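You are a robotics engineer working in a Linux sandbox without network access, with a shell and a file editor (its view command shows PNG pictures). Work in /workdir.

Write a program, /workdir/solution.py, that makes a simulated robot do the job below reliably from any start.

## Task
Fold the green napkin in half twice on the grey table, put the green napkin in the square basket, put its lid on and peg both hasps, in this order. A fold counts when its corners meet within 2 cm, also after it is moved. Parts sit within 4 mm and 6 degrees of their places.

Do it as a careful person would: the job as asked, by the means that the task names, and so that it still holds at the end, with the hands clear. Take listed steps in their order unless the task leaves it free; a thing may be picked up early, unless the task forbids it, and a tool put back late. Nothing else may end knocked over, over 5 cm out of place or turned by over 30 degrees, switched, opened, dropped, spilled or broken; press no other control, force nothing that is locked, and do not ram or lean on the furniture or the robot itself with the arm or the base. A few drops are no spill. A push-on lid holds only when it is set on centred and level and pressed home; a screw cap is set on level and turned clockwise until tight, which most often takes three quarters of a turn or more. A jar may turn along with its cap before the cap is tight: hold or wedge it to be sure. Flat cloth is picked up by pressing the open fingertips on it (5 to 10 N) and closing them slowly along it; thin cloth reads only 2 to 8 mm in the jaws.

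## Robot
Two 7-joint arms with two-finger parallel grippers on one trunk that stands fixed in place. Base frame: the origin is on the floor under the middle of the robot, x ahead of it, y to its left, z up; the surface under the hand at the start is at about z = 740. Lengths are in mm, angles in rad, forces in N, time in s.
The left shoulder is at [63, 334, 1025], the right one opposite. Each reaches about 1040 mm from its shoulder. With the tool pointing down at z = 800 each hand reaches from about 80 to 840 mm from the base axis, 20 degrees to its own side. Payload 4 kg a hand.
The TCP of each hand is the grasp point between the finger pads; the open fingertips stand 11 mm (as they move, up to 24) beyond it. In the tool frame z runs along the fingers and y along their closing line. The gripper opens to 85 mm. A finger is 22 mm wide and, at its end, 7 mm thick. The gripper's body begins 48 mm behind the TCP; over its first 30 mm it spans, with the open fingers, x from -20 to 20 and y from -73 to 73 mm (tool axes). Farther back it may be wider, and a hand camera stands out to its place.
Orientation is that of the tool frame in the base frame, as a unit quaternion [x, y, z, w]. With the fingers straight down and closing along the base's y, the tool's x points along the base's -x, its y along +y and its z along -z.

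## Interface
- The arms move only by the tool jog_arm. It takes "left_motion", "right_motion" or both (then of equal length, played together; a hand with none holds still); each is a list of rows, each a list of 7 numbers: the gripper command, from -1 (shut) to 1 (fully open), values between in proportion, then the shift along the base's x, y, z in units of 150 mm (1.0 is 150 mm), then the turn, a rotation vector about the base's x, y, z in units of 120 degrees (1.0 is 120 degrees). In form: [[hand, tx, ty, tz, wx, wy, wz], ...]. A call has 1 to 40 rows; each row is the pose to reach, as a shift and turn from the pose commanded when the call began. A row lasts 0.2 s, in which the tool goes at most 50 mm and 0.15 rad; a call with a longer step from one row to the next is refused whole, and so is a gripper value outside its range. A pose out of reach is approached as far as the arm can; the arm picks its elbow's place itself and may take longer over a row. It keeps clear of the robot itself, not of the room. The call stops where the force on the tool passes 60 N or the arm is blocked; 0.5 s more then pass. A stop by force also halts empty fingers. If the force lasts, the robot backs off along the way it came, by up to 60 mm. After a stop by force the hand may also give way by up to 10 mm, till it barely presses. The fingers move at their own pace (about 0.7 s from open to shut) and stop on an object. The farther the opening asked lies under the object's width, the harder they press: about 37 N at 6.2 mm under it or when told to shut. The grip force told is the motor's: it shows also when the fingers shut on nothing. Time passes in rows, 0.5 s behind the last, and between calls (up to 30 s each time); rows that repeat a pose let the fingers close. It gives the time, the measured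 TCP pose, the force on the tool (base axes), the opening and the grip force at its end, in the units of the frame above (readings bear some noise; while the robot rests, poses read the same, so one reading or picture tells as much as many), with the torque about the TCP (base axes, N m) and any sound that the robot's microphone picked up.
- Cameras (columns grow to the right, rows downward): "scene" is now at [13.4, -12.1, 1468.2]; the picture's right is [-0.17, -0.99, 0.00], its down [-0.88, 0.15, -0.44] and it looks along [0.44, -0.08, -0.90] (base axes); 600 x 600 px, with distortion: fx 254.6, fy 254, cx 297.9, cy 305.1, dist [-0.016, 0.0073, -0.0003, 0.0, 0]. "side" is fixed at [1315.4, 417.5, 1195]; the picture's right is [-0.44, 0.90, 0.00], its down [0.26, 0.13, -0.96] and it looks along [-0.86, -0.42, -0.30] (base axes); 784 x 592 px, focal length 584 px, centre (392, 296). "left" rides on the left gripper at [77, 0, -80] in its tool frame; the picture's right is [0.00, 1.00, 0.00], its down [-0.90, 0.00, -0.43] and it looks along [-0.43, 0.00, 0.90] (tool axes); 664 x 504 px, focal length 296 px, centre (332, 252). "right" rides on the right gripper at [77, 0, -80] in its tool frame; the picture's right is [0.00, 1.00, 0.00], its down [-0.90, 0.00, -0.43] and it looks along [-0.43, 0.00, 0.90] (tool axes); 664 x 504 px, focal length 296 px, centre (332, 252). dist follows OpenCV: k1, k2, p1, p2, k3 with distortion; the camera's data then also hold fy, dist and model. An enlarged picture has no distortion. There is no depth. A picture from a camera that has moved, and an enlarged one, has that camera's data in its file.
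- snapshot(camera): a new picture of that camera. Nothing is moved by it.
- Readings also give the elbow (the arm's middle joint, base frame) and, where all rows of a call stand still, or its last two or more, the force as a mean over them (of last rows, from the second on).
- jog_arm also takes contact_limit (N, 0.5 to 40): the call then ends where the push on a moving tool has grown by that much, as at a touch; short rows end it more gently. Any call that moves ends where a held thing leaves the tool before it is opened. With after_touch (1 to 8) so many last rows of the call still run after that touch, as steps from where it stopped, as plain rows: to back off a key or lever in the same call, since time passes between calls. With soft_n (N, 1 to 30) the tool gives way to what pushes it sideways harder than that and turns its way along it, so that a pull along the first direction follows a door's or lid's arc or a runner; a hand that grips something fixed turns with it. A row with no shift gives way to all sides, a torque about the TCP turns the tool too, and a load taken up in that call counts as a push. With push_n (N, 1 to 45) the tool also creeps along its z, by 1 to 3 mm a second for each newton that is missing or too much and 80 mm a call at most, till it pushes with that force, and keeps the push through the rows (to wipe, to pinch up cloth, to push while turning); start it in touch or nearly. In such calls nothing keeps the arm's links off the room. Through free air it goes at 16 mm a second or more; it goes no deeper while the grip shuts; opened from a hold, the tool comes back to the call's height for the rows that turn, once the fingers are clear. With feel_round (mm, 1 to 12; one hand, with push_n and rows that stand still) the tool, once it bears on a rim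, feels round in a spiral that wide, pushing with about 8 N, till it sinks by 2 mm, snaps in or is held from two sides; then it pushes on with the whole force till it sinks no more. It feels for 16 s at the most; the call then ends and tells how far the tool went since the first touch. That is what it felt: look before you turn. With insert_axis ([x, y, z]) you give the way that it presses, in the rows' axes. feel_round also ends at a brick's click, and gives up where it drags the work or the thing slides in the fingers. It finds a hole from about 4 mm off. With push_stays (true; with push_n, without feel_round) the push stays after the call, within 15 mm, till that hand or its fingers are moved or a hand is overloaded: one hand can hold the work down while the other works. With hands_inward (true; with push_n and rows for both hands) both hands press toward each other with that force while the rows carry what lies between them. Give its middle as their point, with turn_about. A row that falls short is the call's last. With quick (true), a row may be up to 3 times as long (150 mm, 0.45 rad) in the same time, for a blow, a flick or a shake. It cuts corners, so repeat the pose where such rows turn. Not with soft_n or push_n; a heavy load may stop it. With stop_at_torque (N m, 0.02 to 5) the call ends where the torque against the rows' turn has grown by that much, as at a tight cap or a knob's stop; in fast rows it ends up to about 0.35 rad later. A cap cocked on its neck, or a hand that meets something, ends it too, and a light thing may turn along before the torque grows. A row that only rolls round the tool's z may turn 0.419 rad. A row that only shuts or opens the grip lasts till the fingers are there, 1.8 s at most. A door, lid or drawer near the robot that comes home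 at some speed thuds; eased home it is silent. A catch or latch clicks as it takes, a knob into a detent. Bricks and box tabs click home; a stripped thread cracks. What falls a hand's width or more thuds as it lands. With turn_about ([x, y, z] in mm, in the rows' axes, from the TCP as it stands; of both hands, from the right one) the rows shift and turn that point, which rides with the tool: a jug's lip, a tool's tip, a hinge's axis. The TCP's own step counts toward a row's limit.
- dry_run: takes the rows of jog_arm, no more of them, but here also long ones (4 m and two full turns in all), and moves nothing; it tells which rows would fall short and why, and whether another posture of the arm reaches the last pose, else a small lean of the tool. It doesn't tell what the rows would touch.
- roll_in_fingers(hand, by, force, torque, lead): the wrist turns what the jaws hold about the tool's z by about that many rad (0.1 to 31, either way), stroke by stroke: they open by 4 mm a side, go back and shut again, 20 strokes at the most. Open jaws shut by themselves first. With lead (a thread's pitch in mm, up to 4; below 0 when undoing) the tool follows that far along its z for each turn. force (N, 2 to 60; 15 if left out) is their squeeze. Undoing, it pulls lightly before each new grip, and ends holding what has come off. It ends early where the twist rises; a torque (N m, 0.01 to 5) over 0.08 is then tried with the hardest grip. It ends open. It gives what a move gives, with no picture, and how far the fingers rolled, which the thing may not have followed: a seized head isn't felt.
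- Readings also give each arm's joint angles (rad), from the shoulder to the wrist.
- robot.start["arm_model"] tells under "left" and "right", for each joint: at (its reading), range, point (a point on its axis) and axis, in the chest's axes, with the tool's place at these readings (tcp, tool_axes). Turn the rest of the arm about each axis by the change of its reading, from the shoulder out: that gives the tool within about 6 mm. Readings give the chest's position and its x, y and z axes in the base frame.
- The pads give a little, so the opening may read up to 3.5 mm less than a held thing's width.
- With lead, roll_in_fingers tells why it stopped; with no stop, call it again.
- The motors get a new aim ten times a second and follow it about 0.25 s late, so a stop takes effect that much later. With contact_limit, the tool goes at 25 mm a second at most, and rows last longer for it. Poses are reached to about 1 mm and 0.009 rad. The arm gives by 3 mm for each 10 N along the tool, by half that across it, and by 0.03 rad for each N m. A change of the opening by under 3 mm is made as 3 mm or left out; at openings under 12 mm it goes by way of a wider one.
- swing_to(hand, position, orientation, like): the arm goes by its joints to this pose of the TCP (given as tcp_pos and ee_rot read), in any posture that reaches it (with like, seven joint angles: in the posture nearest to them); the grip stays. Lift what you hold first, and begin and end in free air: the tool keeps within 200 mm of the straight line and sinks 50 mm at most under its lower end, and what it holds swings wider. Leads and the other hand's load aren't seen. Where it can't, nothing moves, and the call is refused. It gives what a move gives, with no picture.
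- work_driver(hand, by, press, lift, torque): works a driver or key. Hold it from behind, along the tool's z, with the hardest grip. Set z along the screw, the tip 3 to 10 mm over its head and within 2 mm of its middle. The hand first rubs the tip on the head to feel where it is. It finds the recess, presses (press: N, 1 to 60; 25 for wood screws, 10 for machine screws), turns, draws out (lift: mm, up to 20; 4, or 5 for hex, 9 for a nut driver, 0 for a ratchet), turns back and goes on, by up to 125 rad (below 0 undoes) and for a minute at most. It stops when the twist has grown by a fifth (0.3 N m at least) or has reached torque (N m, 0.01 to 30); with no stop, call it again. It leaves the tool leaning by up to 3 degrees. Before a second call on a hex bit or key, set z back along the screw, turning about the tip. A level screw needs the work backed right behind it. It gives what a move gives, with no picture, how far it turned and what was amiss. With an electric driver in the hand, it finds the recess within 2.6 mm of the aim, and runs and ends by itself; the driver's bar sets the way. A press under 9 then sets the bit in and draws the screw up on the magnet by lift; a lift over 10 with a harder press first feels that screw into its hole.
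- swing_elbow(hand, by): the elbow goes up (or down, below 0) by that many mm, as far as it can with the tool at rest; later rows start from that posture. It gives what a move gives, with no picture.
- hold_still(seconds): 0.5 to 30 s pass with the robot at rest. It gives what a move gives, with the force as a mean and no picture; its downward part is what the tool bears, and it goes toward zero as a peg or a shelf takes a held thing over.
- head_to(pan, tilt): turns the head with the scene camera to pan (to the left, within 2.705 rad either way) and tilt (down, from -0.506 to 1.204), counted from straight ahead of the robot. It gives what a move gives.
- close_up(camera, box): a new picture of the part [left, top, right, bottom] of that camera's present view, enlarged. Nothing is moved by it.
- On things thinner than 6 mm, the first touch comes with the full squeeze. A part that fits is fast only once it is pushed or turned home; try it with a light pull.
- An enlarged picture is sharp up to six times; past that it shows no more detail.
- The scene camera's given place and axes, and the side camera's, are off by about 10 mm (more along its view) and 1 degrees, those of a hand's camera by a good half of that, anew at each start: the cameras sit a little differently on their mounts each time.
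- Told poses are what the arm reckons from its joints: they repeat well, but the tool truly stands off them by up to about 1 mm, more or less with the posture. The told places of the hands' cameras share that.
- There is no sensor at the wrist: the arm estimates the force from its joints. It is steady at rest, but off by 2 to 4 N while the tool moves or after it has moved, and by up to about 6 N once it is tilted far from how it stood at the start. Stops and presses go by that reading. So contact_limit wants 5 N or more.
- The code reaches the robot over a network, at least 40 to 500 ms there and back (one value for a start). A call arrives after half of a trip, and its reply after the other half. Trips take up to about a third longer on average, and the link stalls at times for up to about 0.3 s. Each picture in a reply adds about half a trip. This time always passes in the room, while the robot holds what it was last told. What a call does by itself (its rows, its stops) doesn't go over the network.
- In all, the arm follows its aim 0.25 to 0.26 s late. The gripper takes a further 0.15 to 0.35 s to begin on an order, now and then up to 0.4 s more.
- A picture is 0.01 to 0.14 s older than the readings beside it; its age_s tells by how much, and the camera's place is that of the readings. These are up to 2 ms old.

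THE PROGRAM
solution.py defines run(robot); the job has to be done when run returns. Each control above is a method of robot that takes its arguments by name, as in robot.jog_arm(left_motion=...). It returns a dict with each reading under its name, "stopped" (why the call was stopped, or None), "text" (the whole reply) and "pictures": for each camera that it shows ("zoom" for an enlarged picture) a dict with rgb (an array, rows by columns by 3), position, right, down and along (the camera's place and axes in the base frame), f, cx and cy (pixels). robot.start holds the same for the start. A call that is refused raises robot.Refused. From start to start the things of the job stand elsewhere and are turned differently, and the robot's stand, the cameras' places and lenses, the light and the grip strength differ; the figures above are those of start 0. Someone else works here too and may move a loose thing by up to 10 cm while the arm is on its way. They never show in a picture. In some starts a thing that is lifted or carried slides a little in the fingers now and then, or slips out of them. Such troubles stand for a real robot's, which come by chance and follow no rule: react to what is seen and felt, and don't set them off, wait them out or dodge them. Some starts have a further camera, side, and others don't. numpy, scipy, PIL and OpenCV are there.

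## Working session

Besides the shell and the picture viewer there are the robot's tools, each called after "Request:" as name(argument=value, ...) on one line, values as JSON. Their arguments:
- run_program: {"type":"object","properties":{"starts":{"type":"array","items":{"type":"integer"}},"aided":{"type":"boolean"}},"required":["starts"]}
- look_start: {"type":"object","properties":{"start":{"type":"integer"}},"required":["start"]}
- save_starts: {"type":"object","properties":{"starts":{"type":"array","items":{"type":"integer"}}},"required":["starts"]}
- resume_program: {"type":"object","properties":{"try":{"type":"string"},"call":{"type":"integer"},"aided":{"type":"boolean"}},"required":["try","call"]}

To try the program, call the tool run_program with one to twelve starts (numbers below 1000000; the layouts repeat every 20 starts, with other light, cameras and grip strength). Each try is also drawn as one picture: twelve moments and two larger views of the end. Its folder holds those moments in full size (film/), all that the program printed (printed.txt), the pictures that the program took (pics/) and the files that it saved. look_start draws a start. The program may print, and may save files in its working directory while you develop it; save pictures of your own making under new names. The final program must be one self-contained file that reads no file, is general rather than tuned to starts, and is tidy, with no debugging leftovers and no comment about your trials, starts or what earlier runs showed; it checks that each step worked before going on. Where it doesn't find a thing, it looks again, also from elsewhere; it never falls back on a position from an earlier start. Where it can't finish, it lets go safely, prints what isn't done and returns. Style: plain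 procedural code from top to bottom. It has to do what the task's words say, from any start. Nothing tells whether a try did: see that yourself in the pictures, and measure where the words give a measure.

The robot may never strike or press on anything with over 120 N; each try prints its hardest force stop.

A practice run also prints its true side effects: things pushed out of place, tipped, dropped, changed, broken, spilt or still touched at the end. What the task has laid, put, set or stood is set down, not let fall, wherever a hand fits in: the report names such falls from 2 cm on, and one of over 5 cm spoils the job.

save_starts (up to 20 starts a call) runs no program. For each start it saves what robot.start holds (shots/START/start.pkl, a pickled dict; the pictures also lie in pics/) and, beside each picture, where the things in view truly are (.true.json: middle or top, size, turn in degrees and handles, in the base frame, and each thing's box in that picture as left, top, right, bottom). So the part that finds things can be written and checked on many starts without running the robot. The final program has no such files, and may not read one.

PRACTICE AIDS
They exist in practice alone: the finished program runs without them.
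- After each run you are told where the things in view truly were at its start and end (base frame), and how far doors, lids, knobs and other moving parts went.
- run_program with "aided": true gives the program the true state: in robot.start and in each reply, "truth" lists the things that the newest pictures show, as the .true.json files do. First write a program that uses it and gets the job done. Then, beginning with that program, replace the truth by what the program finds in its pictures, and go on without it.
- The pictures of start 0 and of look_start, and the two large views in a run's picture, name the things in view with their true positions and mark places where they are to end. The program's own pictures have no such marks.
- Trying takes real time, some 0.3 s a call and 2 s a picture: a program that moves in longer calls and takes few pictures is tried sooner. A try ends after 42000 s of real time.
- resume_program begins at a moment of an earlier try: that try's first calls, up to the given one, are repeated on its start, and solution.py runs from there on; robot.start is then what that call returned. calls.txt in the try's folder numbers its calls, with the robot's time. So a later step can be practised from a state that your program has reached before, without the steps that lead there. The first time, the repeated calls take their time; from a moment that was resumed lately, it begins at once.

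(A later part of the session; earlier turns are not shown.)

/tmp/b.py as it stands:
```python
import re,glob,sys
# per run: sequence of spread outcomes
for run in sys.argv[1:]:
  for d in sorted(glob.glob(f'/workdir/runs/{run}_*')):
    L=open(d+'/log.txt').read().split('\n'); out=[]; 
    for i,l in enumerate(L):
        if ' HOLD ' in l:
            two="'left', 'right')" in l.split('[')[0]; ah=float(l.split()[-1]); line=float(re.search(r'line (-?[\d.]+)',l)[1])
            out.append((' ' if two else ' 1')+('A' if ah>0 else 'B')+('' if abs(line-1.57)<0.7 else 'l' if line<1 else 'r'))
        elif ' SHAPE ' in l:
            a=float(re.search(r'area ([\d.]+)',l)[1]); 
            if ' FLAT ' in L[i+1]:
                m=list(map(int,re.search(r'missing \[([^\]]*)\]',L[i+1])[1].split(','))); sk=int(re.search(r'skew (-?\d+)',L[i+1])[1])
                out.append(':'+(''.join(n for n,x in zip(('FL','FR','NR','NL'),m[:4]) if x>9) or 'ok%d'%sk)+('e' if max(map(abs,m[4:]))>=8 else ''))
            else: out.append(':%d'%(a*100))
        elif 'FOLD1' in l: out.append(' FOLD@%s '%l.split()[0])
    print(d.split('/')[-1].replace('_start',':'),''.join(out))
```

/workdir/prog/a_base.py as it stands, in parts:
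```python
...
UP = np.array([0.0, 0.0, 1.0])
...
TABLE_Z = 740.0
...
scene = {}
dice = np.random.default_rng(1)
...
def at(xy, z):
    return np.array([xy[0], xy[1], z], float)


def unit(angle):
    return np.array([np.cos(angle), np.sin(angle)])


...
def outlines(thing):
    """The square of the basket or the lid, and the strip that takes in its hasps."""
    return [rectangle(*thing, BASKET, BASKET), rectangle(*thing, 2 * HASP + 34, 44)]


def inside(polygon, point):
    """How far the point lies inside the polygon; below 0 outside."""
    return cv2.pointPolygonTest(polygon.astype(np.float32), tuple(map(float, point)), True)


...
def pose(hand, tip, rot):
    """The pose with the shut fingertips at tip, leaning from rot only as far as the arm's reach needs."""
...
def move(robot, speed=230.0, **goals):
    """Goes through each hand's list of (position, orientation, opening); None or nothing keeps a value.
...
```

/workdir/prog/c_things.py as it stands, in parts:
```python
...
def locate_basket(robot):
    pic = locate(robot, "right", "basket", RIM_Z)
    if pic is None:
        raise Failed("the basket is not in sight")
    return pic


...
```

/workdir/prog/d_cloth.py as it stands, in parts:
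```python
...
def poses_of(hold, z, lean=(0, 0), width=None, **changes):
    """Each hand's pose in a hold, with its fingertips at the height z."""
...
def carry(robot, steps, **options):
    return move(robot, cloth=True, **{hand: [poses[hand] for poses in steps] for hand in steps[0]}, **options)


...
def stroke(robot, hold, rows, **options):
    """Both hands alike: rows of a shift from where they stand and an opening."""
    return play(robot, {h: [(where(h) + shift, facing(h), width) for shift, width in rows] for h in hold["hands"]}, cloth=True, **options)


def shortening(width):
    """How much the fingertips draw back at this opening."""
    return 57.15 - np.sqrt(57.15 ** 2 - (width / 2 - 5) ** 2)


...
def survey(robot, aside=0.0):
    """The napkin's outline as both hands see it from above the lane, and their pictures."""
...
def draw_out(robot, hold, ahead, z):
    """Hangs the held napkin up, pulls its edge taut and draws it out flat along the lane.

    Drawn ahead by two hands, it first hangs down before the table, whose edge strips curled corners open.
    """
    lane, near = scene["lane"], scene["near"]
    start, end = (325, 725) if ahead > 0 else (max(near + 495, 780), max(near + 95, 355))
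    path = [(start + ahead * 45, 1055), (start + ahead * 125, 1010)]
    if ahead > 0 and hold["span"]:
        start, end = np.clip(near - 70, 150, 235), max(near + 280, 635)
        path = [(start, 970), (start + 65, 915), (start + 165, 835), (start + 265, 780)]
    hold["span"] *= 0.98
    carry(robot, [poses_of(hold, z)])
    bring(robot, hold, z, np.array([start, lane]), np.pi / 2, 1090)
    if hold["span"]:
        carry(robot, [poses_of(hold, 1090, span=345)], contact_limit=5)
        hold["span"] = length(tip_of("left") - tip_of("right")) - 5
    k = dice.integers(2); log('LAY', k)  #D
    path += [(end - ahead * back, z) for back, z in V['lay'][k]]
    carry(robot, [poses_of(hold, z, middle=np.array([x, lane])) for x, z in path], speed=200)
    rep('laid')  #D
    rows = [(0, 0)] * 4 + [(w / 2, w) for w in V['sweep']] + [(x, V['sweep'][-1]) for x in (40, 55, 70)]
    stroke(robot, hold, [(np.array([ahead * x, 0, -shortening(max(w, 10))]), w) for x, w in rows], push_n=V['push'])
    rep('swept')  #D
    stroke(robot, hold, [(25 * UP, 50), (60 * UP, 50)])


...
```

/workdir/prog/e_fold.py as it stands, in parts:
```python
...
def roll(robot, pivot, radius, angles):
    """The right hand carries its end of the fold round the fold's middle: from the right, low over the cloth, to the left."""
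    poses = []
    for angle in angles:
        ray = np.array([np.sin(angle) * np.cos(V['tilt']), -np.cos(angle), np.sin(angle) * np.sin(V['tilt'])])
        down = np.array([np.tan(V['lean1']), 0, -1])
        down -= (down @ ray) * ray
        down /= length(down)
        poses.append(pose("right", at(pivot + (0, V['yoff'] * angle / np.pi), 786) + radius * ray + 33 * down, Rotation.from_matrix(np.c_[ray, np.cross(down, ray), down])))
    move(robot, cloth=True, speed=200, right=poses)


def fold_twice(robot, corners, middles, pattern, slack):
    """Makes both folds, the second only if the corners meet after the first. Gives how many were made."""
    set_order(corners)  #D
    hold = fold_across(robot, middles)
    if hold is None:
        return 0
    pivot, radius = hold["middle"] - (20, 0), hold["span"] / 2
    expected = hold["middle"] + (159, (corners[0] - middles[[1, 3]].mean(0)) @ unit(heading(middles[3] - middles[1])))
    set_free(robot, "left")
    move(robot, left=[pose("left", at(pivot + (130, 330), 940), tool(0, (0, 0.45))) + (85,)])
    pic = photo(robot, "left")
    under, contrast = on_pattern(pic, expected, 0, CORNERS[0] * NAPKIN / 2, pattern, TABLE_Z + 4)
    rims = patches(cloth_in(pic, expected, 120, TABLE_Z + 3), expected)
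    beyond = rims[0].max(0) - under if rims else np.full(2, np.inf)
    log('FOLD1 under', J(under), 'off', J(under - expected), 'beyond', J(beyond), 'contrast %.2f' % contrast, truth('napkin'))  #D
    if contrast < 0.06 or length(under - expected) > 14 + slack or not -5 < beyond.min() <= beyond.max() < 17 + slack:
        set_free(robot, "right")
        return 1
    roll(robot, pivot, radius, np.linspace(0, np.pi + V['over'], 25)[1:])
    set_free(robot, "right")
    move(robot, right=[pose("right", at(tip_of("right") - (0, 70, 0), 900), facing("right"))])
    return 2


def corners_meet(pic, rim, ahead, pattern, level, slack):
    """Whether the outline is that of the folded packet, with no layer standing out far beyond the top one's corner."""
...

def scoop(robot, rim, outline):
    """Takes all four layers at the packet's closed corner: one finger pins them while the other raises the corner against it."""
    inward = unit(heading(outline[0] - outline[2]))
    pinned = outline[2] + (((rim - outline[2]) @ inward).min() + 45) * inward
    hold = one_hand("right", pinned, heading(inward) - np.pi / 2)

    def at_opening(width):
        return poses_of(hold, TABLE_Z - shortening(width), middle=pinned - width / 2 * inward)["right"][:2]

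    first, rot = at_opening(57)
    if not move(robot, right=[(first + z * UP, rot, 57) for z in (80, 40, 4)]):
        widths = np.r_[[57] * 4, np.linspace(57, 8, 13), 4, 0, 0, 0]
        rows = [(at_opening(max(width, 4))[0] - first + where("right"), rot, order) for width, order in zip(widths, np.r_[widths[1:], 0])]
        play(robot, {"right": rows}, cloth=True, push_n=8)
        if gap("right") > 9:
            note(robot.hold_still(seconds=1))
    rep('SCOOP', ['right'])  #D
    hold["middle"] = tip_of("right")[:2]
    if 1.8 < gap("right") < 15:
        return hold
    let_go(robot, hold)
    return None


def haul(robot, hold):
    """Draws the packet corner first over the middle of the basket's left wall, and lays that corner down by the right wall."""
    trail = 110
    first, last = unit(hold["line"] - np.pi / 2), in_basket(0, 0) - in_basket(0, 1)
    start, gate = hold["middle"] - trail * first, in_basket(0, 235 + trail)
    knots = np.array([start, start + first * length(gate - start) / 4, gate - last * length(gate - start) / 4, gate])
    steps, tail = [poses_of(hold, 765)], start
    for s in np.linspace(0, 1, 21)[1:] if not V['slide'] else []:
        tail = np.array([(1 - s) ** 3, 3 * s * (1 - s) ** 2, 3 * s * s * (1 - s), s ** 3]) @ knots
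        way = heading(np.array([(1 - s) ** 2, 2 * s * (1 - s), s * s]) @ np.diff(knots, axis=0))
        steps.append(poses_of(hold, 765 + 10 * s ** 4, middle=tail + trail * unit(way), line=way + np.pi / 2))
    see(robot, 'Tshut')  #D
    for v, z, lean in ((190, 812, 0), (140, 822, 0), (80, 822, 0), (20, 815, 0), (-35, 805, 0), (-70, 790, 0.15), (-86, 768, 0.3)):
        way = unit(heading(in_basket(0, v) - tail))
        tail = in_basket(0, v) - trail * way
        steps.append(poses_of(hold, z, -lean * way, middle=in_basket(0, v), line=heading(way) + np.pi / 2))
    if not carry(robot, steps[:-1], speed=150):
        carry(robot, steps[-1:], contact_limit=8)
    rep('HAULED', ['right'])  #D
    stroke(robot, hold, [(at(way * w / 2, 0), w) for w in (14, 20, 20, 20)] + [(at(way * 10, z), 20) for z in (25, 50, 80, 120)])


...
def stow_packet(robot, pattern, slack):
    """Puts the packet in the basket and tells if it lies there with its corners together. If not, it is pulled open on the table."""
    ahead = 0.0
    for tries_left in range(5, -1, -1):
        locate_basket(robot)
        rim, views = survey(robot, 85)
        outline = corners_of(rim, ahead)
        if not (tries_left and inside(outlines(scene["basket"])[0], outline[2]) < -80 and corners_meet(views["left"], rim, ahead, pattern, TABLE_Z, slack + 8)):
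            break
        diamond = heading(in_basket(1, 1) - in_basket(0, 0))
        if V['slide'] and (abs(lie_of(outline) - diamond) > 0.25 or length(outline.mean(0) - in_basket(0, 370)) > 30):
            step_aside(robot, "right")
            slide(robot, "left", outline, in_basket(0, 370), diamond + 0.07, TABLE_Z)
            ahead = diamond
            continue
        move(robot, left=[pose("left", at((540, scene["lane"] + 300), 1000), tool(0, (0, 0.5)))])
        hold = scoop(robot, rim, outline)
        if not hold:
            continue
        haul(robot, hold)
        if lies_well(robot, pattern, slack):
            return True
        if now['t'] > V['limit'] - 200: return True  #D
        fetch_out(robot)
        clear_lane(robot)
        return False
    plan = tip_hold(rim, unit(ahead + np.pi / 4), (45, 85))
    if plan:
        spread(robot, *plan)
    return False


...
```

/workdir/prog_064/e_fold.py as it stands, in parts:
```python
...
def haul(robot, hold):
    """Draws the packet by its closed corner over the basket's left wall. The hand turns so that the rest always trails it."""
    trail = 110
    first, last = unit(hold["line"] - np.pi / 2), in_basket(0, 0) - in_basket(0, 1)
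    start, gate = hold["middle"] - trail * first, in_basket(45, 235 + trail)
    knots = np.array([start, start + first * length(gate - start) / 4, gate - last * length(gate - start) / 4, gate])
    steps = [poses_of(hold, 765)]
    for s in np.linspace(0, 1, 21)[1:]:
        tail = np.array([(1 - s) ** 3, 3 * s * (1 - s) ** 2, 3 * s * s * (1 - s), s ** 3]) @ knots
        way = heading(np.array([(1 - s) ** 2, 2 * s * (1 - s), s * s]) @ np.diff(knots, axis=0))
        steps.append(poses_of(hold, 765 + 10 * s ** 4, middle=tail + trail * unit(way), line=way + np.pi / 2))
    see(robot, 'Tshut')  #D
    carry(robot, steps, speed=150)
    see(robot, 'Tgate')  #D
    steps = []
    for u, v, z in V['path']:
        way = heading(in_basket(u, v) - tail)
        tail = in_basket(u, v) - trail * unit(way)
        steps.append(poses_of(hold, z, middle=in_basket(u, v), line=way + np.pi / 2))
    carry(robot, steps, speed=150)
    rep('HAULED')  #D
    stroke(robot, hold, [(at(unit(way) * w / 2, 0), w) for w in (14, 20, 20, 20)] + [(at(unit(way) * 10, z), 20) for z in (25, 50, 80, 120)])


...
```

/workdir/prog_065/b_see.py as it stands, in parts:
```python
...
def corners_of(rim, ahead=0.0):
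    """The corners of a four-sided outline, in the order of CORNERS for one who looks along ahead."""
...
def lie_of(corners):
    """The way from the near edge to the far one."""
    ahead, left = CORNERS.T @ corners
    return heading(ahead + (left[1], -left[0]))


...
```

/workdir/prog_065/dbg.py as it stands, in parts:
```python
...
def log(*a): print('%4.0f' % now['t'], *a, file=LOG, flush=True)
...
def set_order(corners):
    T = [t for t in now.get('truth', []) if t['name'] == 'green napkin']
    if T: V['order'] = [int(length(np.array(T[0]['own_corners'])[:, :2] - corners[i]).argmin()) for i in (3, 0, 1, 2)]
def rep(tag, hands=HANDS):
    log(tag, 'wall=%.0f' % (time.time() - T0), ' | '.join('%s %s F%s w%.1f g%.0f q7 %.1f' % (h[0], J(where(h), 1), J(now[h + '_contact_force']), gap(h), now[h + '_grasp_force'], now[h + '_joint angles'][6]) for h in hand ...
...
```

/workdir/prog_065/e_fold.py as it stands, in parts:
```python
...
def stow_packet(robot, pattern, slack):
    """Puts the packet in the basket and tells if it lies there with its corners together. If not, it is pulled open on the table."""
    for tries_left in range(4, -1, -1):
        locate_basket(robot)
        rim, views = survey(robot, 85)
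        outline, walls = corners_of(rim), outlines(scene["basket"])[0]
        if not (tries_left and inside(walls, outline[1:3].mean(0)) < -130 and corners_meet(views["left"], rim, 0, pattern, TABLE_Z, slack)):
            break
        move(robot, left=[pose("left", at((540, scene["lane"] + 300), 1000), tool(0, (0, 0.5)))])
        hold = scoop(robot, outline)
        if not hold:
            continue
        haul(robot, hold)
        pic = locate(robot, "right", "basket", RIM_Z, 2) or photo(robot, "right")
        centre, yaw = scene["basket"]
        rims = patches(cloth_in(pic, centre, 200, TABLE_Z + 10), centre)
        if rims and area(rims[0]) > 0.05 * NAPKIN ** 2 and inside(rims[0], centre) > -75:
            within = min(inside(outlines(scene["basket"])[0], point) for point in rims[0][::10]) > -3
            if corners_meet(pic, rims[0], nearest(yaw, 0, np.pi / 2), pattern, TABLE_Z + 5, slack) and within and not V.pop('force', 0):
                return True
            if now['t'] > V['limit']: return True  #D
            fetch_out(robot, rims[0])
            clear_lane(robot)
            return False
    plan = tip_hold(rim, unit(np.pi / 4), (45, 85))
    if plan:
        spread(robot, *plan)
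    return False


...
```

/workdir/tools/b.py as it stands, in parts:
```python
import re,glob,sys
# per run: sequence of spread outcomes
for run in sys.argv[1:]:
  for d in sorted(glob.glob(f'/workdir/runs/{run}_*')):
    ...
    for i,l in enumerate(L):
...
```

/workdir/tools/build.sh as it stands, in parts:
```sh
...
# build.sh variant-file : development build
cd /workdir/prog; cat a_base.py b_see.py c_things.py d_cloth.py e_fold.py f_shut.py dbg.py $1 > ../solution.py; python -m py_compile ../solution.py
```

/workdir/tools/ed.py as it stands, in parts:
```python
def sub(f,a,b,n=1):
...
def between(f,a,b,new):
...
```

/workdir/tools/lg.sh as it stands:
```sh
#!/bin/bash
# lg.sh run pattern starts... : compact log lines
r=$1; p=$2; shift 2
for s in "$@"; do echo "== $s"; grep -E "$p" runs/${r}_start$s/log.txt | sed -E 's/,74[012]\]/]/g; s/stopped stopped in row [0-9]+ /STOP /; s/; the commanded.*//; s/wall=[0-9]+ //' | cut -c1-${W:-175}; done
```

```bash
cd /workdir; cat > /tmp/e2.py <<'E'
exec(open('/workdir/tools/ed.py').read())
sub('e_fold.py','''def scoop(robot, rim, outline):''','''def scoop(robot, rim, outline, depth):''')
sub('e_fold.py','''.min() + 45) * inward''','''.min() + depth) * inward''')
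sub('e_fold.py','''    first, rot = at_opening(57)
    if not move(robot, right=[(first + z * UP, rot, 57) for z in (80, 40, 4)]):
        widths = np.r_[[57] * 4, np.linspace(57, 8, 13), 4, 0, 0, 0]
''','''    wide = depth + 12
    first, rot = at_opening(wide)
    if not move(robot, right=[(first + z * UP, rot, wide) for z in (80, 40, 4)]):
        widths = np.r_[[wide] * 4, np.arange(wide, 7, -4), 4, 0, 0, 0]
''')
sub('e_fold.py',"rep('SCOOP', ['right'])","rep('SCOOP %d' % depth, ['right'])")
sub('e_fold.py',"for s in np.linspace(0, 1, 21)[1:] if not V['slide'] else []:","for s in np.linspace(0, 1, 21)[1:]:")
between('e_fold.py','    ahead = 0.0\n    for tries_left','        move(robot, left=[pose("left", at((540','''    for depth in V['depth'], V['depth'] + 5, V['depth'] + 10, 45, None:
        locate_basket(robot)
        rim, views = survey(robot, 85)
        outline = corners_of(rim)
        if not (depth and inside(outlines(scene["basket"])[0], outline[2]) < -80 and corners_meet(views["left"], rim, 0, pattern, TABLE_Z, slack + 8)):
            break
''')
sub('e_fold.py',"scoop(robot, rim, outline)\n","scoop(robot, rim, outline, depth)\n")
sub('e_fold.py',"unit(ahead + np.pi / 4), (45, 85)","unit(np.pi / 4), (45, 85)")
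sub('e_fold.py',"pivot + (0, V['yoff'] * angle / np.pi)","pivot + np.array(V['off']) * angle / np.pi")
sub('e_fold.py','''    set_order(corners)  #D
''','''    set_order(corners)  #D
    middles = middles - V['bias'] / 2 * unit(lie_of(corners))
''')
sub('e_fold.py',"hold[\"middle\"] + (159, (","hold[\"middle\"] + (159 + V['bias'] / 2, (")
between('d_cloth.py',"    k = dice.integers(2)","    rep('swept')",'''    k = dice.integers(3); log('LAY', k)  #D
    back, sweep, on = V['lay'][k]  #D
    path += [(end, 770), (end, 760), (end - ahead * back, 744)]
    carry(robot, [poses_of(hold, z, middle=np.array([x, lane])) for x, z in path], speed=200)
    rep('laid')  #D
    rows = [(0, 0)] * 4 + [(w / 2, w) for w in sweep] + [(x, sweep[-1]) for x in on]
    stroke(robot, hold, [(np.array([ahead * x, 0, -shortening(max(w, 10))]), w) for x, w in rows], push_n=V['push'])
''')
sub('d_cloth.py',"[(25 * UP, 50), (60 * UP, 50)]","[(25 * UP, sweep[-1]), (60 * UP, sweep[-1])]")
E
python /tmp/e2.py
cat > prog/v_b.py <<'E'

STARTS = [4, 24, 1, 9, 49, 64, 10, 17, 0, 15, 8, 20]
def variant(k):
    i = STARTS.index(k) if k in STARTS else 0
    return dict(limit=300, run=290, lean0=0.0, lean1=0.45, tilt=0.25, over=-0.08, off=(2, 0), bias=5, push=9, nolid=1, depth=(26, 31, 36)[i % 3],
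                lay=((18, (14, 23, 32, 41, 50), (40, 55, 70)), (18, (14, 26, 38, 50, 62, 74), (43, 50, 60)), (5, (14, 26, 38, 50, 62, 74), (43, 50))))
E
tools/build.sh v_b.py; python tools/dry.py 0 4 12 19; grep -n "  *hold = fold_across" -B4 -A8 prog/e_fold.py
```

```text
0 t=387 done 3 lane 23 []
4 t=389 done 3 lane 95 []
12 t=381 done 3 lane 149 []
19 t=380 done 3 lane -98 []
44-def fold_twice(robot, corners, middles, pattern, slack):
45-    """Makes both folds, the second only if the corners meet after the first. Gives how many were made."""
46-    set_order(corners)  #D
47-    middles = middles - V['bias'] / 2 * unit(lie_of(corners))
48:    hold = fold_across(robot, middles)
49-    if hold is None:
50-        return 0
51-    pivot, radius = hold["middle"] - (20, 0), hold["span"] / 2
52-    expected = hold["middle"] + (159 + V['bias'] / 2, (corners[0] - middles[[1, 3]].mean(0)) @ unit(heading(middles[3] - middles[1])))
53-    set_free(robot, "left")
54-    move(robot, left=[pose("left", at(pivot + (130, 330), 940), tool(0, (0, 0.45))) + (85,)])
55-    pic = photo(robot, "left")
56-    under, contrast = on_pattern(pic, expected, 0, CORNERS[0] * NAPKIN / 2, pattern, TABLE_Z + 4)
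```

Request:
run_program(starts=[4,24,1,9,49,64,10,17,0,15,8,20], aided=true)

```text
start 4: the program ran to its end; ended at 319 s after 151 calls; force stops 0; side effects: none; picture: runs/071_start4/film.png
truly, at the start (base frame, mm): green napkin middle [530.0, -9.0, 758.0], its own corners [[501.0, 0.0, 741.0], [434.0, -81.0, 741.0], [612.0, -126.0, 741.0], [640.0, 124.0, 741.0]], 37% lying open; grey table top [635.0, -90.0, 740.0], turned -90.0 degrees; square basket top [572.0, -274.0, 745.0], turned -7.0 degrees; plaited basket middle [572.0, -274.0, 770.0], turned -7.0 degrees; plaited lid middle [464.0, 422.0, 759.0], turned -149.0 degrees; basket peg middle [333.0, -222.0, 760.0], turned -105.0 degrees; basket peg middle [326.0, -348.0, 760.0], turned -72.0 degrees; folded blue t-shirt middle [481.0, -555.0, 771.0], turned -89.0 degrees; folded blue t-shirt middle [480.0, -563.0, 750.0], turned -91.0 degrees
truly, at the end (base frame, mm): green napkin middle [576.0, -275.0, 747.0], its own corners [[668.0, -202.0, 754.0], [668.0, -197.0, 751.0], [668.0, -199.0, 750.0], [668.0, -204.0, 748.0]], 26% lying open; grey table top [635.0, -90.0, 740.0], turned -90.0 degrees; square basket top [572.0, -277.0, 745.0], turned -6.0 degrees; plaited basket middle [572.0, -277.0, 770.0], turned -6.0 degrees; plaited lid middle [462.0, 427.0, 759.0], turned -91.0 degrees; basket peg middle [333.0, -222.0, 760.0], turned -105.0 degrees; basket peg middle [326.0, -348.0, 760.0], turned -72.0 degrees; folded blue t-shirt middle [481.0, -555.0, 771.0], turned -89.0 degrees; folded blue t-shirt middle [480.0, -563.0, 750.0], turned -91.0 degrees

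start 24: the program ran to its end; ended at 374 s after 150 calls; force stops 0; side effects: none; picture: runs/071_start24/film.png
truly, at the start (base frame, mm): green napkin middle [530.0, -9.0, 758.0], its own corners [[501.0, 0.0, 741.0], [434.0, -81.0, 741.0], [612.0, -126.0, 741.0], [640.0, 124.0, 741.0]], 37% lying open; grey table top [635.0, -90.0, 740.0], turned -90.0 degrees; square basket top [572.0, -274.0, 745.0], turned -7.0 degrees; plaited basket middle [572.0, -274.0, 770.0], turned -7.0 degrees; plaited lid middle [464.0, 422.0, 759.0], turned -149.0 degrees; basket peg middle [333.0, -222.0, 760.0], turned -105.0 degrees; basket peg middle [326.0, -348.0, 760.0], turned -72.0 degrees; folded blue t-shirt middle [481.0, -555.0, 771.0], turned -89.0 degrees; folded blue t-shirt middle [480.0, -563.0, 750.0], turned -91.0 degrees
truly, at the end (base frame, mm): green napkin middle [577.0, -273.0, 747.0], its own corners [[668.0, -202.0, 755.0], [668.0, -194.0, 751.0], [666.0, -194.0, 750.0], [669.0, -200.0, 749.0]], 26% lying open; grey table top [635.0, -90.0, 740.0], turned -90.0 degrees; square basket top [572.0, -276.0, 745.0], turned -6.0 degrees; plaited basket middle [572.0, -276.0, 770.0], turned -6.0 degrees; plaited lid middle [462.0, 429.0, 759.0], turned -90.0 degrees; basket peg middle [333.0, -222.0, 760.0], turned -105.0 degrees; basket peg middle [326.0, -348.0, 760.0], turned -72.0 degrees; folded blue t-shirt middle [481.0, -555.0, 771.0], turned -89.0 degrees; folded blue t-shirt middle [480.0, -563.0, 750.0], turned -91.0 degrees

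start 1: the program ran to its end; ended at 300 s after 133 calls; force stops 0; side effects: none; picture: runs/071_start1/film.png
truly, at the start (base frame, mm): green napkin middle [577.0, 64.0, 759.0], its own corners [[541.0, 78.0, 741.0], [473.0, -6.0, 773.0], [640.0, -43.0, 741.0], [623.0, 178.0, 741.0]], 30% lying open; grey table top [635.0, -90.0, 740.0], turned -90.0 degrees; square basket top [571.0, -274.0, 745.0], turned -82.0 degrees; plaited basket middle [571.0, -274.0, 770.0], turned -82.0 degrees; plaited lid middle [495.0, 358.0, 759.0], turned 107.0 degrees; basket peg middle [336.0, -244.0, 760.0], turned -100.0 degrees; basket peg middle [335.0, -392.0, 760.0], turned -70.0 degrees; folded blue t-shirt middle [481.0, -555.0, 771.0], turned -89.0 degrees; folded blue t-shirt middle [480.0, -563.0, 750.0], turned -91.0 degrees
truly, at the end (base frame, mm): green napkin middle [576.0, -274.0, 747.0], its own corners [[639.0, -171.0, 747.0], [638.0, -173.0, 746.0], [639.0, -174.0, 752.0], [633.0, -174.0, 751.0]], 26% lying open; grey table top [635.0, -90.0, 740.0], turned -90.0 degrees; square basket top [571.0, -275.0, 745.0], turned -82.0 degrees; plaited basket middle [571.0, -275.0, 770.0], turned -82.0 degrees; plaited lid middle [503.0, 407.0, 759.0], turned 90.0 degrees; basket peg middle [336.0, -244.0, 760.0], turned -100.0 degrees; basket peg middle [335.0, -392.0, 760.0], turned -70.0 degrees; folded blue t-shirt middle [481.0, -555.0, 771.0], turned -89.0 degrees; folded blue t-shirt middle [480.0, -563.0, 750.0], turned -91.0 degrees

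start 9: the program ran to its end; ended at 203 s after 93 calls; force stops 0; side effects: none; picture: runs/071_start9/film.png
truly, at the start (base frame, mm): green napkin middle [568.0, 9.0, 759.0], its own corners [[525.0, 31.0, 741.0], [459.0, -59.0, 749.0], [600.0, -146.0, 741.0], [663.0, 107.0, 741.0]], 34% lying open; grey table top [635.0, -90.0, 740.0], turned -90.0 degrees; square basket top [577.0, -287.0, 745.0], turned -87.0 degrees; plaited basket middle [577.0, -287.0, 770.0], turned -87.0 degrees; plaited lid middle [487.0, 410.0, 759.0], turned -106.0 degrees; basket peg middle [343.0, -225.0, 760.0], turned -59.0 degrees; basket peg middle [358.0, -392.0, 760.0], turned -69.0 degrees; folded blue t-shirt middle [481.0, -555.0, 771.0], turned -89.0 degrees; folded blue t-shirt middle [480.0, -563.0, 750.0], turned -91.0 degrees
truly, at the end (base frame, mm): green napkin middle [583.0, -287.0, 747.0], its own corners [[656.0, -192.0, 751.0], [648.0, -191.0, 750.0], [651.0, -192.0, 750.0], [655.0, -194.0, 749.0]], 26% lying open; grey table top [635.0, -90.0, 740.0], turned -90.0 degrees; square basket top [577.0, -289.0, 745.0], turned -87.0 degrees; plaited basket middle [577.0, -289.0, 770.0], turned -87.0 degrees; plaited lid middle [487.0, 410.0, 759.0], turned -106.0 degrees; basket peg middle [343.0, -225.0, 760.0], turned -59.0 degrees; basket peg middle [358.0, -392.0, 760.0], turned -69.0 degrees; folded blue t-shirt middle [481.0, -555.0, 771.0], turned -89.0 degrees; folded blue t-shirt middle [480.0, -563.0, 750.0], turned -91.0 degrees

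start 49: the program ran to its end; ended at 337 s after 129 calls; force stops 0; side effects: none; picture: runs/071_start49/film.png
truly, at the start (base frame, mm): green napkin middle [568.0, 9.0, 759.0], its own corners [[525.0, 31.0, 741.0], [459.0, -59.0, 749.0], [600.0, -146.0, 741.0], [663.0, 107.0, 741.0]], 34% lying open; grey table top [635.0, -90.0, 740.0], turned -90.0 degrees; square basket top [577.0, -287.0, 745.0], turned -87.0 degrees; plaited basket middle [577.0, -287.0, 770.0], turned -87.0 degrees; plaited lid middle [487.0, 410.0, 759.0], turned -106.0 degrees; basket peg middle [343.0, -225.0, 760.0], turned -59.0 degrees; basket peg middle [358.0, -392.0, 760.0], turned -69.0 degrees; folded blue t-shirt middle [481.0, -555.0, 771.0], turned -89.0 degrees; folded blue t-shirt middle [480.0, -563.0, 750.0], turned -91.0 degrees
truly, at the end (base frame, mm): green napkin middle [537.0, 52.0, 741.0], its own corners [[716.0, -126.0, 742.0], [717.0, 221.0, 742.0], [365.0, 232.0, 741.0], [362.0, -119.0, 741.0]], 100% lying open; grey table top [635.0, -90.0, 740.0], turned -90.0 degrees; square basket top [577.0, -287.0, 745.0], turned -87.0 degrees; plaited basket middle [577.0, -287.0, 770.0], turned -87.0 degrees; plaited lid middle [487.0, 410.0, 759.0], turned -106.0 degrees; basket peg middle [343.0, -225.0, 760.0], turned -59.0 degrees; basket peg middle [358.0, -392.0, 760.0], turned -69.0 degrees
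Stopped: time. Not done: folding the napkin and putting it in the basket.

start 64: the program ran to its end; ended at 255 s after 122 calls; force stops 0; side effects: none; picture: runs/071_start64/film.png
truly, at the start (base frame, mm): green napkin middle [530.0, -9.0, 758.0], its own corners [[501.0, 0.0, 741.0], [434.0, -81.0, 741.0], [612.0, -126.0, 741.0], [640.0, 124.0, 741.0]], 37% lying open; grey table top [635.0, -90.0, 740.0], turned -90.0 degrees; square basket top [572.0, -274.0, 745.0], turned -6.0 degrees; plaited basket middle [572.0, -274.0, 770.0], turned -6.0 degrees; plaited lid middle [464.0, 422.0, 759.0], turned -149.0 degrees; basket peg middle [333.0, -222.0, 760.0], turned -105.0 degrees; basket peg middle [326.0, -348.0, 760.0], turned -72.0 degrees; folded blue t-shirt middle [481.0, -555.0, 771.0], turned -89.0 degrees; folded blue t-shirt middle [480.0, -563.0, 750.0], turned -91.0 degrees
truly, at the end (base frame, mm): green napkin middle [577.0, -274.0, 748.0], its own corners [[667.0, -196.0, 753.0], [666.0, -194.0, 750.0], [668.0, -199.0, 750.0], [670.0, -203.0, 749.0]], 26% lying open; grey table top [635.0, -90.0, 740.0], turned -90.0 degrees; square basket top [572.0, -276.0, 745.0], turned -6.0 degrees; plaited basket middle [572.0, -276.0, 770.0], turned -6.0 degrees; plaited lid middle [458.0, 429.0, 759.0], turned -90.0 degrees; basket peg middle [333.0, -222.0, 760.0], turned -105.0 degrees; basket peg middle [326.0, -348.0, 760.0], turned -72.0 degrees; folded blue t-shirt middle [481.0, -555.0, 771.0], turned -89.0 degrees; folded blue t-shirt middle [480.0, -563.0, 750.0], turned -91.0 degrees

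start 10: the program ran to its end; ended at 283 s after 132 calls; force stops 0; side effects: none; picture: runs/071_start10/film.png
truly, at the start (base frame, mm): green napkin middle [570.0, 10.0, 757.0], its own corners [[535.0, 23.0, 741.0], [485.0, -81.0, 741.0], [668.0, -80.0, 741.0], [624.0, 110.0, 741.0]], 32% lying open; grey table top [635.0, -140.0, 740.0], turned -90.0 degrees; square basket top [564.0, -326.0, 745.0], turned -78.0 degrees; plaited basket middle [564.0, -326.0, 770.0], turned -78.0 degrees; plaited lid middle [449.0, 349.0, 759.0], turned 176.0 degrees; basket peg middle [340.0, -286.0, 760.0], turned -101.0 degrees; basket peg middle [325.0, -434.0, 760.0], turned -101.0 degrees; folded blue t-shirt middle [481.0, -605.0, 771.0], turned -89.0 degrees; folded blue t-shirt middle [480.0, -613.0, 750.0], turned -91.0 degrees
truly, at the end (base frame, mm): green napkin middle [569.0, -324.0, 748.0], its own corners [[628.0, -223.0, 750.0], [632.0, -223.0, 746.0], [633.0, -225.0, 751.0], [630.0, -223.0, 751.0]], 26% lying open; grey table top [635.0, -140.0, 740.0], turned -90.0 degrees; square basket top [564.0, -328.0, 745.0], turned -78.0 degrees; plaited basket middle [564.0, -328.0, 770.0], turned -78.0 degrees; plaited lid middle [453.0, 360.0, 759.0], turned 90.0 degrees; basket peg middle [340.0, -286.0, 760.0], turned -101.0 degrees; basket peg middle [325.0, -434.0, 760.0], turned -101.0 degrees; folded blue t-shirt middle [481.0, -605.0, 771.0], turned -89.0 degrees; folded blue t-shirt middle [480.0, -613.0, 750.0], turned -91.0 degrees

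start 17: the program ran to its end; ended at 256 s after 123 calls; force stops 0; side effects: none; picture: runs/071_start17/film.png
truly, at the start (base frame, mm): green napkin middle [473.0, 129.0, 761.0], its own corners [[438.0, 147.0, 741.0], [388.0, 34.0, 776.0], [543.0, -24.0, 741.0], [532.0, 216.0, 741.0]], 29% lying open; grey table top [535.0, -40.0, 740.0], turned -90.0 degrees; square basket top [477.0, -249.0, 745.0], turned -97.0 degrees; plaited basket middle [477.0, -249.0, 770.0], turned -97.0 degrees; plaited lid middle [398.0, 428.0, 759.0], turned 154.0 degrees; basket peg middle [222.0, -201.0, 760.0], turned -100.0 degrees; basket peg middle [221.0, -326.0, 760.0], turned -103.0 degrees; folded blue t-shirt middle [381.0, -505.0, 771.0], turned -89.0 degrees; folded blue t-shirt middle [380.0, -513.0, 750.0], turned -91.0 degrees; small yellow t-shirt middle [743.0, -531.0, 772.0], its own corners (two of the hem, then the upper outer ends) [[664.0, -536.0, 741.0], [736.0, -527.0, 741.0], [792.0, -629.0, 741.0], [688.0, -454.0, 741.0]], the middle of its top edge [827.0, -553.0, 745.0], 20% lying open
truly, at the end (base frame, mm): green napkin middle [482.0, -251.0, 747.0], its own corners [[572.0, -176.0, 752.0], [569.0, -175.0, 751.0], [574.0, -175.0, 751.0], [573.0, -179.0, 749.0]], 26% lying open; grey table top [535.0, -40.0, 740.0], turned -90.0 degrees; square basket top [477.0, -252.0, 745.0], turned -97.0 degrees; plaited basket middle [477.0, -252.0, 770.0], turned -97.0 degrees; plaited lid middle [421.0, 428.0, 759.0], turned 90.0 degrees; basket peg middle [222.0, -201.0, 760.0], turned -100.0 degrees; basket peg middle [221.0, -326.0, 760.0], turned -103.0 degrees; folded blue t-shirt middle [381.0, -505.0, 771.0], turned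 -89.0 degrees; folded blue t-shirt middle [380.0, -513.0, 750.0], turned -91.0 degrees

start 0: the program ran to its end; ended at 307 s after 145 calls; force stops 0; side effects: none; picture: runs/071_start0/film.png
truly, at the start (base frame, mm): green napkin middle [549.0, -29.0, 759.0], its own corners [[519.0, -17.0, 741.0], [460.0, -105.0, 741.0], [591.0, -159.0, 741.0], [664.0, 84.0, 741.0]], 33% lying open; grey table top [635.0, -140.0, 740.0], turned -90.0 degrees; square basket top [550.0, -334.0, 745.0], turned -77.0 degrees; plaited basket middle [550.0, -334.0, 770.0], turned -77.0 degrees; plaited lid middle [472.0, 316.0, 759.0], turned -21.0 degrees; basket peg middle [317.0, -258.0, 760.0], turned -106.0 degrees; basket peg middle [328.0, -425.0, 760.0], turned -88.0 degrees; folded blue t-shirt middle [481.0, -605.0, 771.0], turned -89.0 degrees; folded blue t-shirt middle [480.0, -613.0, 750.0], turned -91.0 degrees
truly, at the end (base frame, mm): green napkin middle [476.0, 12.0, 741.0], its own corners [[653.0, -168.0, 741.0], [654.0, 187.0, 742.0], [300.0, 195.0, 741.0], [314.0, -144.0, 741.0]], 100% lying open; grey table top [635.0, -140.0, 740.0], turned -90.0 degrees; square basket top [550.0, -334.0, 745.0], turned -77.0 degrees; plaited basket middle [550.0, -334.0, 770.0], turned -77.0 degrees; plaited lid middle [475.0, 355.0, 759.0], turned -90.0 degrees; basket peg middle [317.0, -258.0, 760.0], turned -106.0 degrees; basket peg middle [328.0, -425.0, 760.0], turned -88.0 degrees
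Stopped: time. Not done: folding the napkin and putting it in the basket.

start 15: the program ran to its end; ended at 303 s after 139 calls; force stops 0; side effects: none; picture: runs/071_start15/film.png
truly, at the start (base frame, mm): green napkin middle [423.0, -6.0, 760.0], its own corners [[390.0, 26.0, 741.0], [313.0, -36.0, 741.0], [475.0, -99.0, 741.0], [523.0, 46.0, 741.0]], 31% lying open; grey table top [585.0, -90.0, 740.0], turned -90.0 degrees; square basket top [472.0, -259.0, 745.0], turned -10.0 degrees; plaited basket middle [472.0, -259.0, 770.0], turned -10.0 degrees; plaited lid middle [429.0, 356.0, 759.0], turned -162.0 degrees; basket peg middle [274.0, -224.0, 760.0], turned -123.0 degrees; basket peg middle [296.0, -369.0, 760.0], turned -88.0 degrees; folded blue t-shirt middle [431.0, -555.0, 771.0], turned -89.0 degrees; folded blue t-shirt middle [430.0, -563.0, 750.0], turned -91.0 degrees
truly, at the end (base frame, mm): green napkin middle [476.0, -260.0, 748.0], its own corners [[565.0, -186.0, 748.0], [574.0, -186.0, 747.0], [571.0, -190.0, 746.0], [569.0, -192.0, 757.0]], 26% lying open; grey table top [585.0, -90.0, 740.0], turned -90.0 degrees; square basket top [472.0, -262.0, 745.0], turned -9.0 degrees; plaited basket middle [472.0, -262.0, 770.0], turned -9.0 degrees; plaited lid middle [428.0, 445.0, 759.0], turned -90.0 degrees; basket peg middle [274.0, -224.0, 760.0], turned -123.0 degrees; basket peg middle [296.0, -369.0, 760.0], turned -88.0 degrees; folded blue t-shirt middle [431.0, -555.0, 771.0], turned -89.0 degrees; folded blue t-shirt middle [430.0, -563.0, 750.0], turned -91.0 degrees

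start 8: the program ran to its end; ended at 246 s after 112 calls; force stops 0; side effects: none; picture: runs/071_start8/film.png
truly, at the start (base frame, mm): green napkin middle [423.0, 21.0, 760.0], its own corners [[402.0, 35.0, 741.0], [327.0, -40.0, 741.0], [480.0, -101.0, 741.0], [542.0, 140.0, 741.0]], 34% lying open; grey table top [585.0, -140.0, 740.0], turned -90.0 degrees; square basket top [498.0, -323.0, 745.0], turned -98.0 degrees; plaited basket middle [498.0, -323.0, 770.0], turned -98.0 degrees; plaited lid middle [414.0, 309.0, 759.0], turned 168.0 degrees; basket peg middle [292.0, -280.0, 760.0], turned -106.0 degrees; basket peg middle [281.0, -406.0, 760.0], turned -83.0 degrees; folded blue t-shirt middle [431.0, -605.0, 771.0], turned -89.0 degrees; folded blue t-shirt middle [430.0, -613.0, 750.0], turned -91.0 degrees
truly, at the end (base frame, mm): green napkin middle [502.0, -321.0, 748.0], its own corners [[598.0, -251.0, 752.0], [593.0, -248.0, 748.0], [592.0, -246.0, 746.0], [598.0, -250.0, 746.0]], 26% lying open; grey table top [585.0, -140.0, 740.0], turned -90.0 degrees; square basket top [498.0, -324.0, 745.0], turned -98.0 degrees; plaited basket middle [498.0, -324.0, 770.0], turned -98.0 degrees; plaited lid middle [420.0, 360.0, 759.0], turned 90.0 degrees; basket peg middle [292.0, -280.0, 760.0], turned -106.0 degrees; basket peg middle [281.0, -406.0, 760.0], turned -83.0 degrees; folded blue t-shirt middle [431.0, -605.0, 771.0], turned -89.0 degrees; folded blue t-shirt middle [430.0, -613.0, 750.0], turned -91.0 degrees

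start 20: the program ran to its end; ended at 305 s after 132 calls; force stops 0; side effects: none; picture: runs/071_start20/film.png
truly, at the start (base frame, mm): green napkin middle [549.0, -29.0, 759.0], its own corners [[519.0, -17.0, 741.0], [460.0, -105.0, 741.0], [591.0, -159.0, 741.0], [664.0, 84.0, 741.0]], 33% lying open; grey table top [635.0, -140.0, 740.0], turned -90.0 degrees; square basket top [550.0, -334.0, 745.0], turned -77.0 degrees; plaited basket middle [550.0, -334.0, 770.0], turned -77.0 degrees; plaited lid middle [472.0, 316.0, 759.0], turned -21.0 degrees; basket peg middle [317.0, -258.0, 760.0], turned -106.0 degrees; basket peg middle [328.0, -425.0, 760.0], turned -88.0 degrees; folded blue t-shirt middle [481.0, -605.0, 771.0], turned -89.0 degrees; folded blue t-shirt middle [480.0, -613.0, 750.0], turned -91.0 degrees
truly, at the end (base frame, mm): green napkin middle [485.0, 31.0, 741.0], its own corners [[322.0, -157.0, 741.0], [674.0, -135.0, 741.0], [649.0, 215.0, 741.0], [299.0, 198.0, 741.0]], 100% lying open; grey table top [635.0, -140.0, 740.0], turned -90.0 degrees; square basket top [550.0, -334.0, 745.0], turned -77.0 degrees; plaited basket middle [550.0, -334.0, 770.0], turned -77.0 degrees; plaited lid middle [469.0, 356.0, 759.0], turned -90.0 degrees; basket peg middle [317.0, -258.0, 760.0], turned -106.0 degrees; basket peg middle [328.0, -425.0, 760.0], turned -88.0 degrees
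Stopped: time. Not done: folding the napkin and putting it in the basket.
```

```bash
cd /workdir; W=200 tools/lg.sh 071 "PACKET|INSIDE|SCOOP|FOLD1|SHORT|INTRUDER" 4 24 1 9 64 10 17 15 8 | sed -E 's/share //; s/contrast //; s/ T \[\[.*//; s/top \[[0-9,-]*\] //; s/ D\[[0-9,-]*\]//; s/ r \[.*\] w/ w/'; python tools/b.py 071
```

```text
== 4
 265 FOLD1 under [698,273] off [-4,-1] beyond [2,2] 0.09
 284 PACKET 1.03 0.11 lie -0.02 tip -3 beyond [4,5] MEET 13/12 CBA [2,6,1] [2,4,2] [12,0,5]
 294 SCOOP 26 w2.9 g28 q7 -1.6
 308 INSIDE room -5 lie 0.61 [25,-13] MEET 9/6 CBA [0,4,2] [-1,6,7] [-2,3,7]
 317 INSIDE room 27 lie 0.01 [1,-1] MEET 8/7 CBA [-1,5,2] [-1,7,3] [0,2,6]
 317 PACKET 1.00 0.12 lie -0.10 tip 1 beyond [2,6] MEET 8/7 CBA [-1,5,2] [-1,7,3] [0,2,6]
== 24
 309 FOLD1 under [698,274] off [-3,1] beyond [3,1] 0.09
 331 PACKET 1.03 0.10 lie -0.01 tip -3 beyond [6,4] MEET 17/16 CBA [-2,4,1] [2,1,1] [12,-4,5]
 344 SCOOP 31 w5.6 g2 q7 -1.5
 360 INSIDE room -1 lie 0.67 [16,-5] MEET 12/7 CBA [-4,3,8] [-2,1,12] [1,-3,9]
 371 INSIDE room 26 lie 0.01 [1,0] MEET 10/8 CBA [-4,6,1] [-2,6,2] [-1,-2,6]
 371 PACKET 0.99 0.12 lie -0.10 tip 1 beyond [2,7] MEET 10/8 CBA [-4,6,1] [-2,6,2] [-1,-2,6]
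== 1
 241 FOLD1 under [638,251] off [-4,2] beyond [5,2] 0.11
 260 PACKET 1.02 0.12 lie 0.01 tip -3 beyond [7,9] MEET 21/20 CBA [6,2,1] [1,-5,4] [16,-12,5]
 272 SCOOP 36 w3.9 g12 q7 -1.6
 287 INSIDE room -1 lie 0.59 [20,-9] MEET 9/7 CBA [1,2,1] [-6,2,5] [-1,-1,9]
 296 INSIDE room 17 lie 0.12 [2,-3] MEET 8/7 CBA [1,2,1] [-5,0,5] [1,-1,6]
 296 PACKET 1.00 0.13 lie 0.25 tip 0 beyond [5,4] MEET 8/7 CBA [1,2,1] [-5,0,5] [1,-1,6]
== 9
 145 FOLD1 under [669,230] off [-4,2] beyond [3,2] 0.11
 164 PACKET 1.00 0.12 lie -0.00 tip -2 beyond [5,2] MEET 15/15 CBA [-4,4,1] [-2,3,1] [11,3,2]
 175 SCOOP 26 w5.0 g4 q7 -1.6
 190 INSIDE room -7 lie 0.63 [25,-5] MEET 9/8 CBA [-4,3,1] [-7,4,1] [-2,1,8]
 200 INSIDE room 18 lie 0.10 [4,-2] MEET 8/8 CBA [-4,3,1] [-6,4,1] [1,2,2]
 200 PACKET 1.01 0.13 lie 0.16 tip 2 beyond [4,5] MEET 8/8 CBA [-4,3,1] [-6,4,1] [1,2,2]
== 64
 200 FOLD1 under [697,274] off [-5,1] beyond [3,2] 0.11
 219 PACKET 1.04 0.12 lie 0.02 tip -3 beyond [6,4] MEET 14/14 CBA [0,4,2] [2,1,2] [13,0,5]
 230 SCOOP 36 w2.7 g41 q7 -1.6
 244 INSIDE room -4 lie 0.61 [19,-14] MEET 10/10 CBA [-2,5,1] [-4,9,1] [-3,9,3]
 253 INSIDE room 25 lie 0.03 [2,-1] MEET 10/10 CBA [-2,4,1] [-5,9,1] [-4,7,4]
 253 PACKET 1.00 0.13 lie -0.09 tip 3 beyond [6,5] MEET 10/10 CBA [-2,4,1] [-5,9,1] [-4,7,4]
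== 10
 227 FOLD1 under [609,207] off [-3,0] beyond [1,3] 0.11
 246 PACKET 1.02 0.13 lie 0.01 tip -3 beyond [4,9] MEET 20/20 CBA [2,1,3] [4,-4,3] [17,-10,2]
 256 SCOOP 26 w4.9 g6 q7 -1.8
 271 INSIDE room -1 lie 0.62 [23,-2] MEET 5/5 CBA [-3,3,2] [-1,1,3] [1,0,3]
 281 INSIDE room 24 lie 0.03 [2,0] MEET 6/5 CBA [-4,1,4] [-2,0,5] [1,-2,5]
 281 PACKET 1.01 0.13 lie 0.22 tip 2 beyond [5,5] MEET 6/5 CBA [-4,1,4] [-2,0,5] [1,-2,5]
== 17
 198 FOLD1 under [628,273] off [-4,1] beyond [2,2] 0.11
 220 PACKET 1.00 0.12 lie 0.02 tip -3 beyond [3,6] MEET 12/12 CBA [1,2,1] [-1,-5,2] [9,-7,2]
 231 SCOOP 31 w3.4 g15 q7 -1.6
 245 INSIDE room -7 lie 0.55 [22,-18] MEET 7/6 CBA [0,3,2] [-5,4,2] [-3,4,3]
 254 INSIDE room 26 lie 0.02 [1,-2] MEET 6/6 CBA [1,4,2] [-4,4,2] [-1,3,3]
 254 PACKET 1.00 0.14 lie -0.09 tip 1 beyond [4,4] MEET 6/6 CBA [1,4,2] [-4,4,2] [-1,3,3]
== 15
 243 FOLD1 under [640,286] off [-4,3] beyond [2,3] 0.11
 266 PACKET 1.02 0.12 lie 0.00 tip -4 beyond [5,9] MEET 19/18 CBA [2,4,1] [-2,4,2] [11,-8,8]
 276 SCOOP 26 w3.9 g8 q7 -1.6
 290 INSIDE room -5 lie 0.60 [21,-11] MEET 14/9 CBA [-2,1,10] [-9,3,7] [-3,-2,14]
 301 INSIDE room 27 lie 0.02 [0,0] MEET 13/9 CBA [2,4,1] [-7,3,2] [-2,-2,11]
 301 PACKET 1.00 0.13 lie -0.14 tip 3 beyond [4,6] MEET 13/9 CBA [2,4,1] [-7,3,2] [-2,-2,11]
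== 8
 185 FOLD1 under [660,206] off [-3,1] beyond [4,3] 0.11
 207 PACKET 1.03 0.12 lie -0.02 tip -3 beyond [5,7] MEET 16/16 CBA [-4,2,0] [-3,-6,2] [8,-8,5]
 218 SCOOP 31 w4.4 g9 q7 -1.5
 233 INSIDE room -6 lie 0.54 [24,-11] MEET 9/7 CBA [-6,3,0] [-5,1,4] [-1,-1,6]
 243 INSIDE room 27 lie 0.02 [1,0] MEET 10/8 CBA [-6,3,0] [-5,1,2] [0,-1,6]
 243 PACKET 1.01 0.13 lie -0.13 tip 1 beyond [3,5] MEET 10/8 CBA [-6,3,0] [-5,1,2] [0,-1,6]
071:0 :28 A/2:92 B/1:93 A/1:ok-6 Br/1:FR Br/2:90 A/1:ok-6e Bl/1:FR Br/0
071:1 :26 A/2:78 B/1:ok-13e Br/0:ok11 FOLD@241 
071:10 :28 A/2:81 Bl/0:94 Br/1:ok-7 Br/0:ok6 FOLD@227 
071:15 :31 Bl/2:59 Br/0:74 Br/1:FR Br/0:ok0:ok0 FOLD@243 
071:17 :24 A/2:91 B/1:FL Bl/0:ok1:ok2 FOLD@198 
071:20 :28 A/2:82 Bl/1:87 A/1:95 Br/1:FL Bl/2:NL A/0:95 B/2
071:24 :35 A/2:80 Bl/0:NL A/2:95 Br/0:FL Bl/2:ok3:ok2 FOLD@309 
071:4 :35 A/2:82 Bl/1:95 Br/2:FL Bl/2:NL A/2:ok7:ok6 FOLD@265 
071:49 :31 A/2:74 Bl/1:NL A/0:FR Br/2:ok-7:ok-7 Br/0:FR Br/1:92 A/0
071:64 :35 A/2:79 Bl/1:NL A/2:ok1:ok1 FOLD@200 
071:8 :32 A:35 A/2:90 Bl/2:ok8 FOLD@185 
071:9 :31 A/0:78 Bl/0:ok7 FOLD@145 
```

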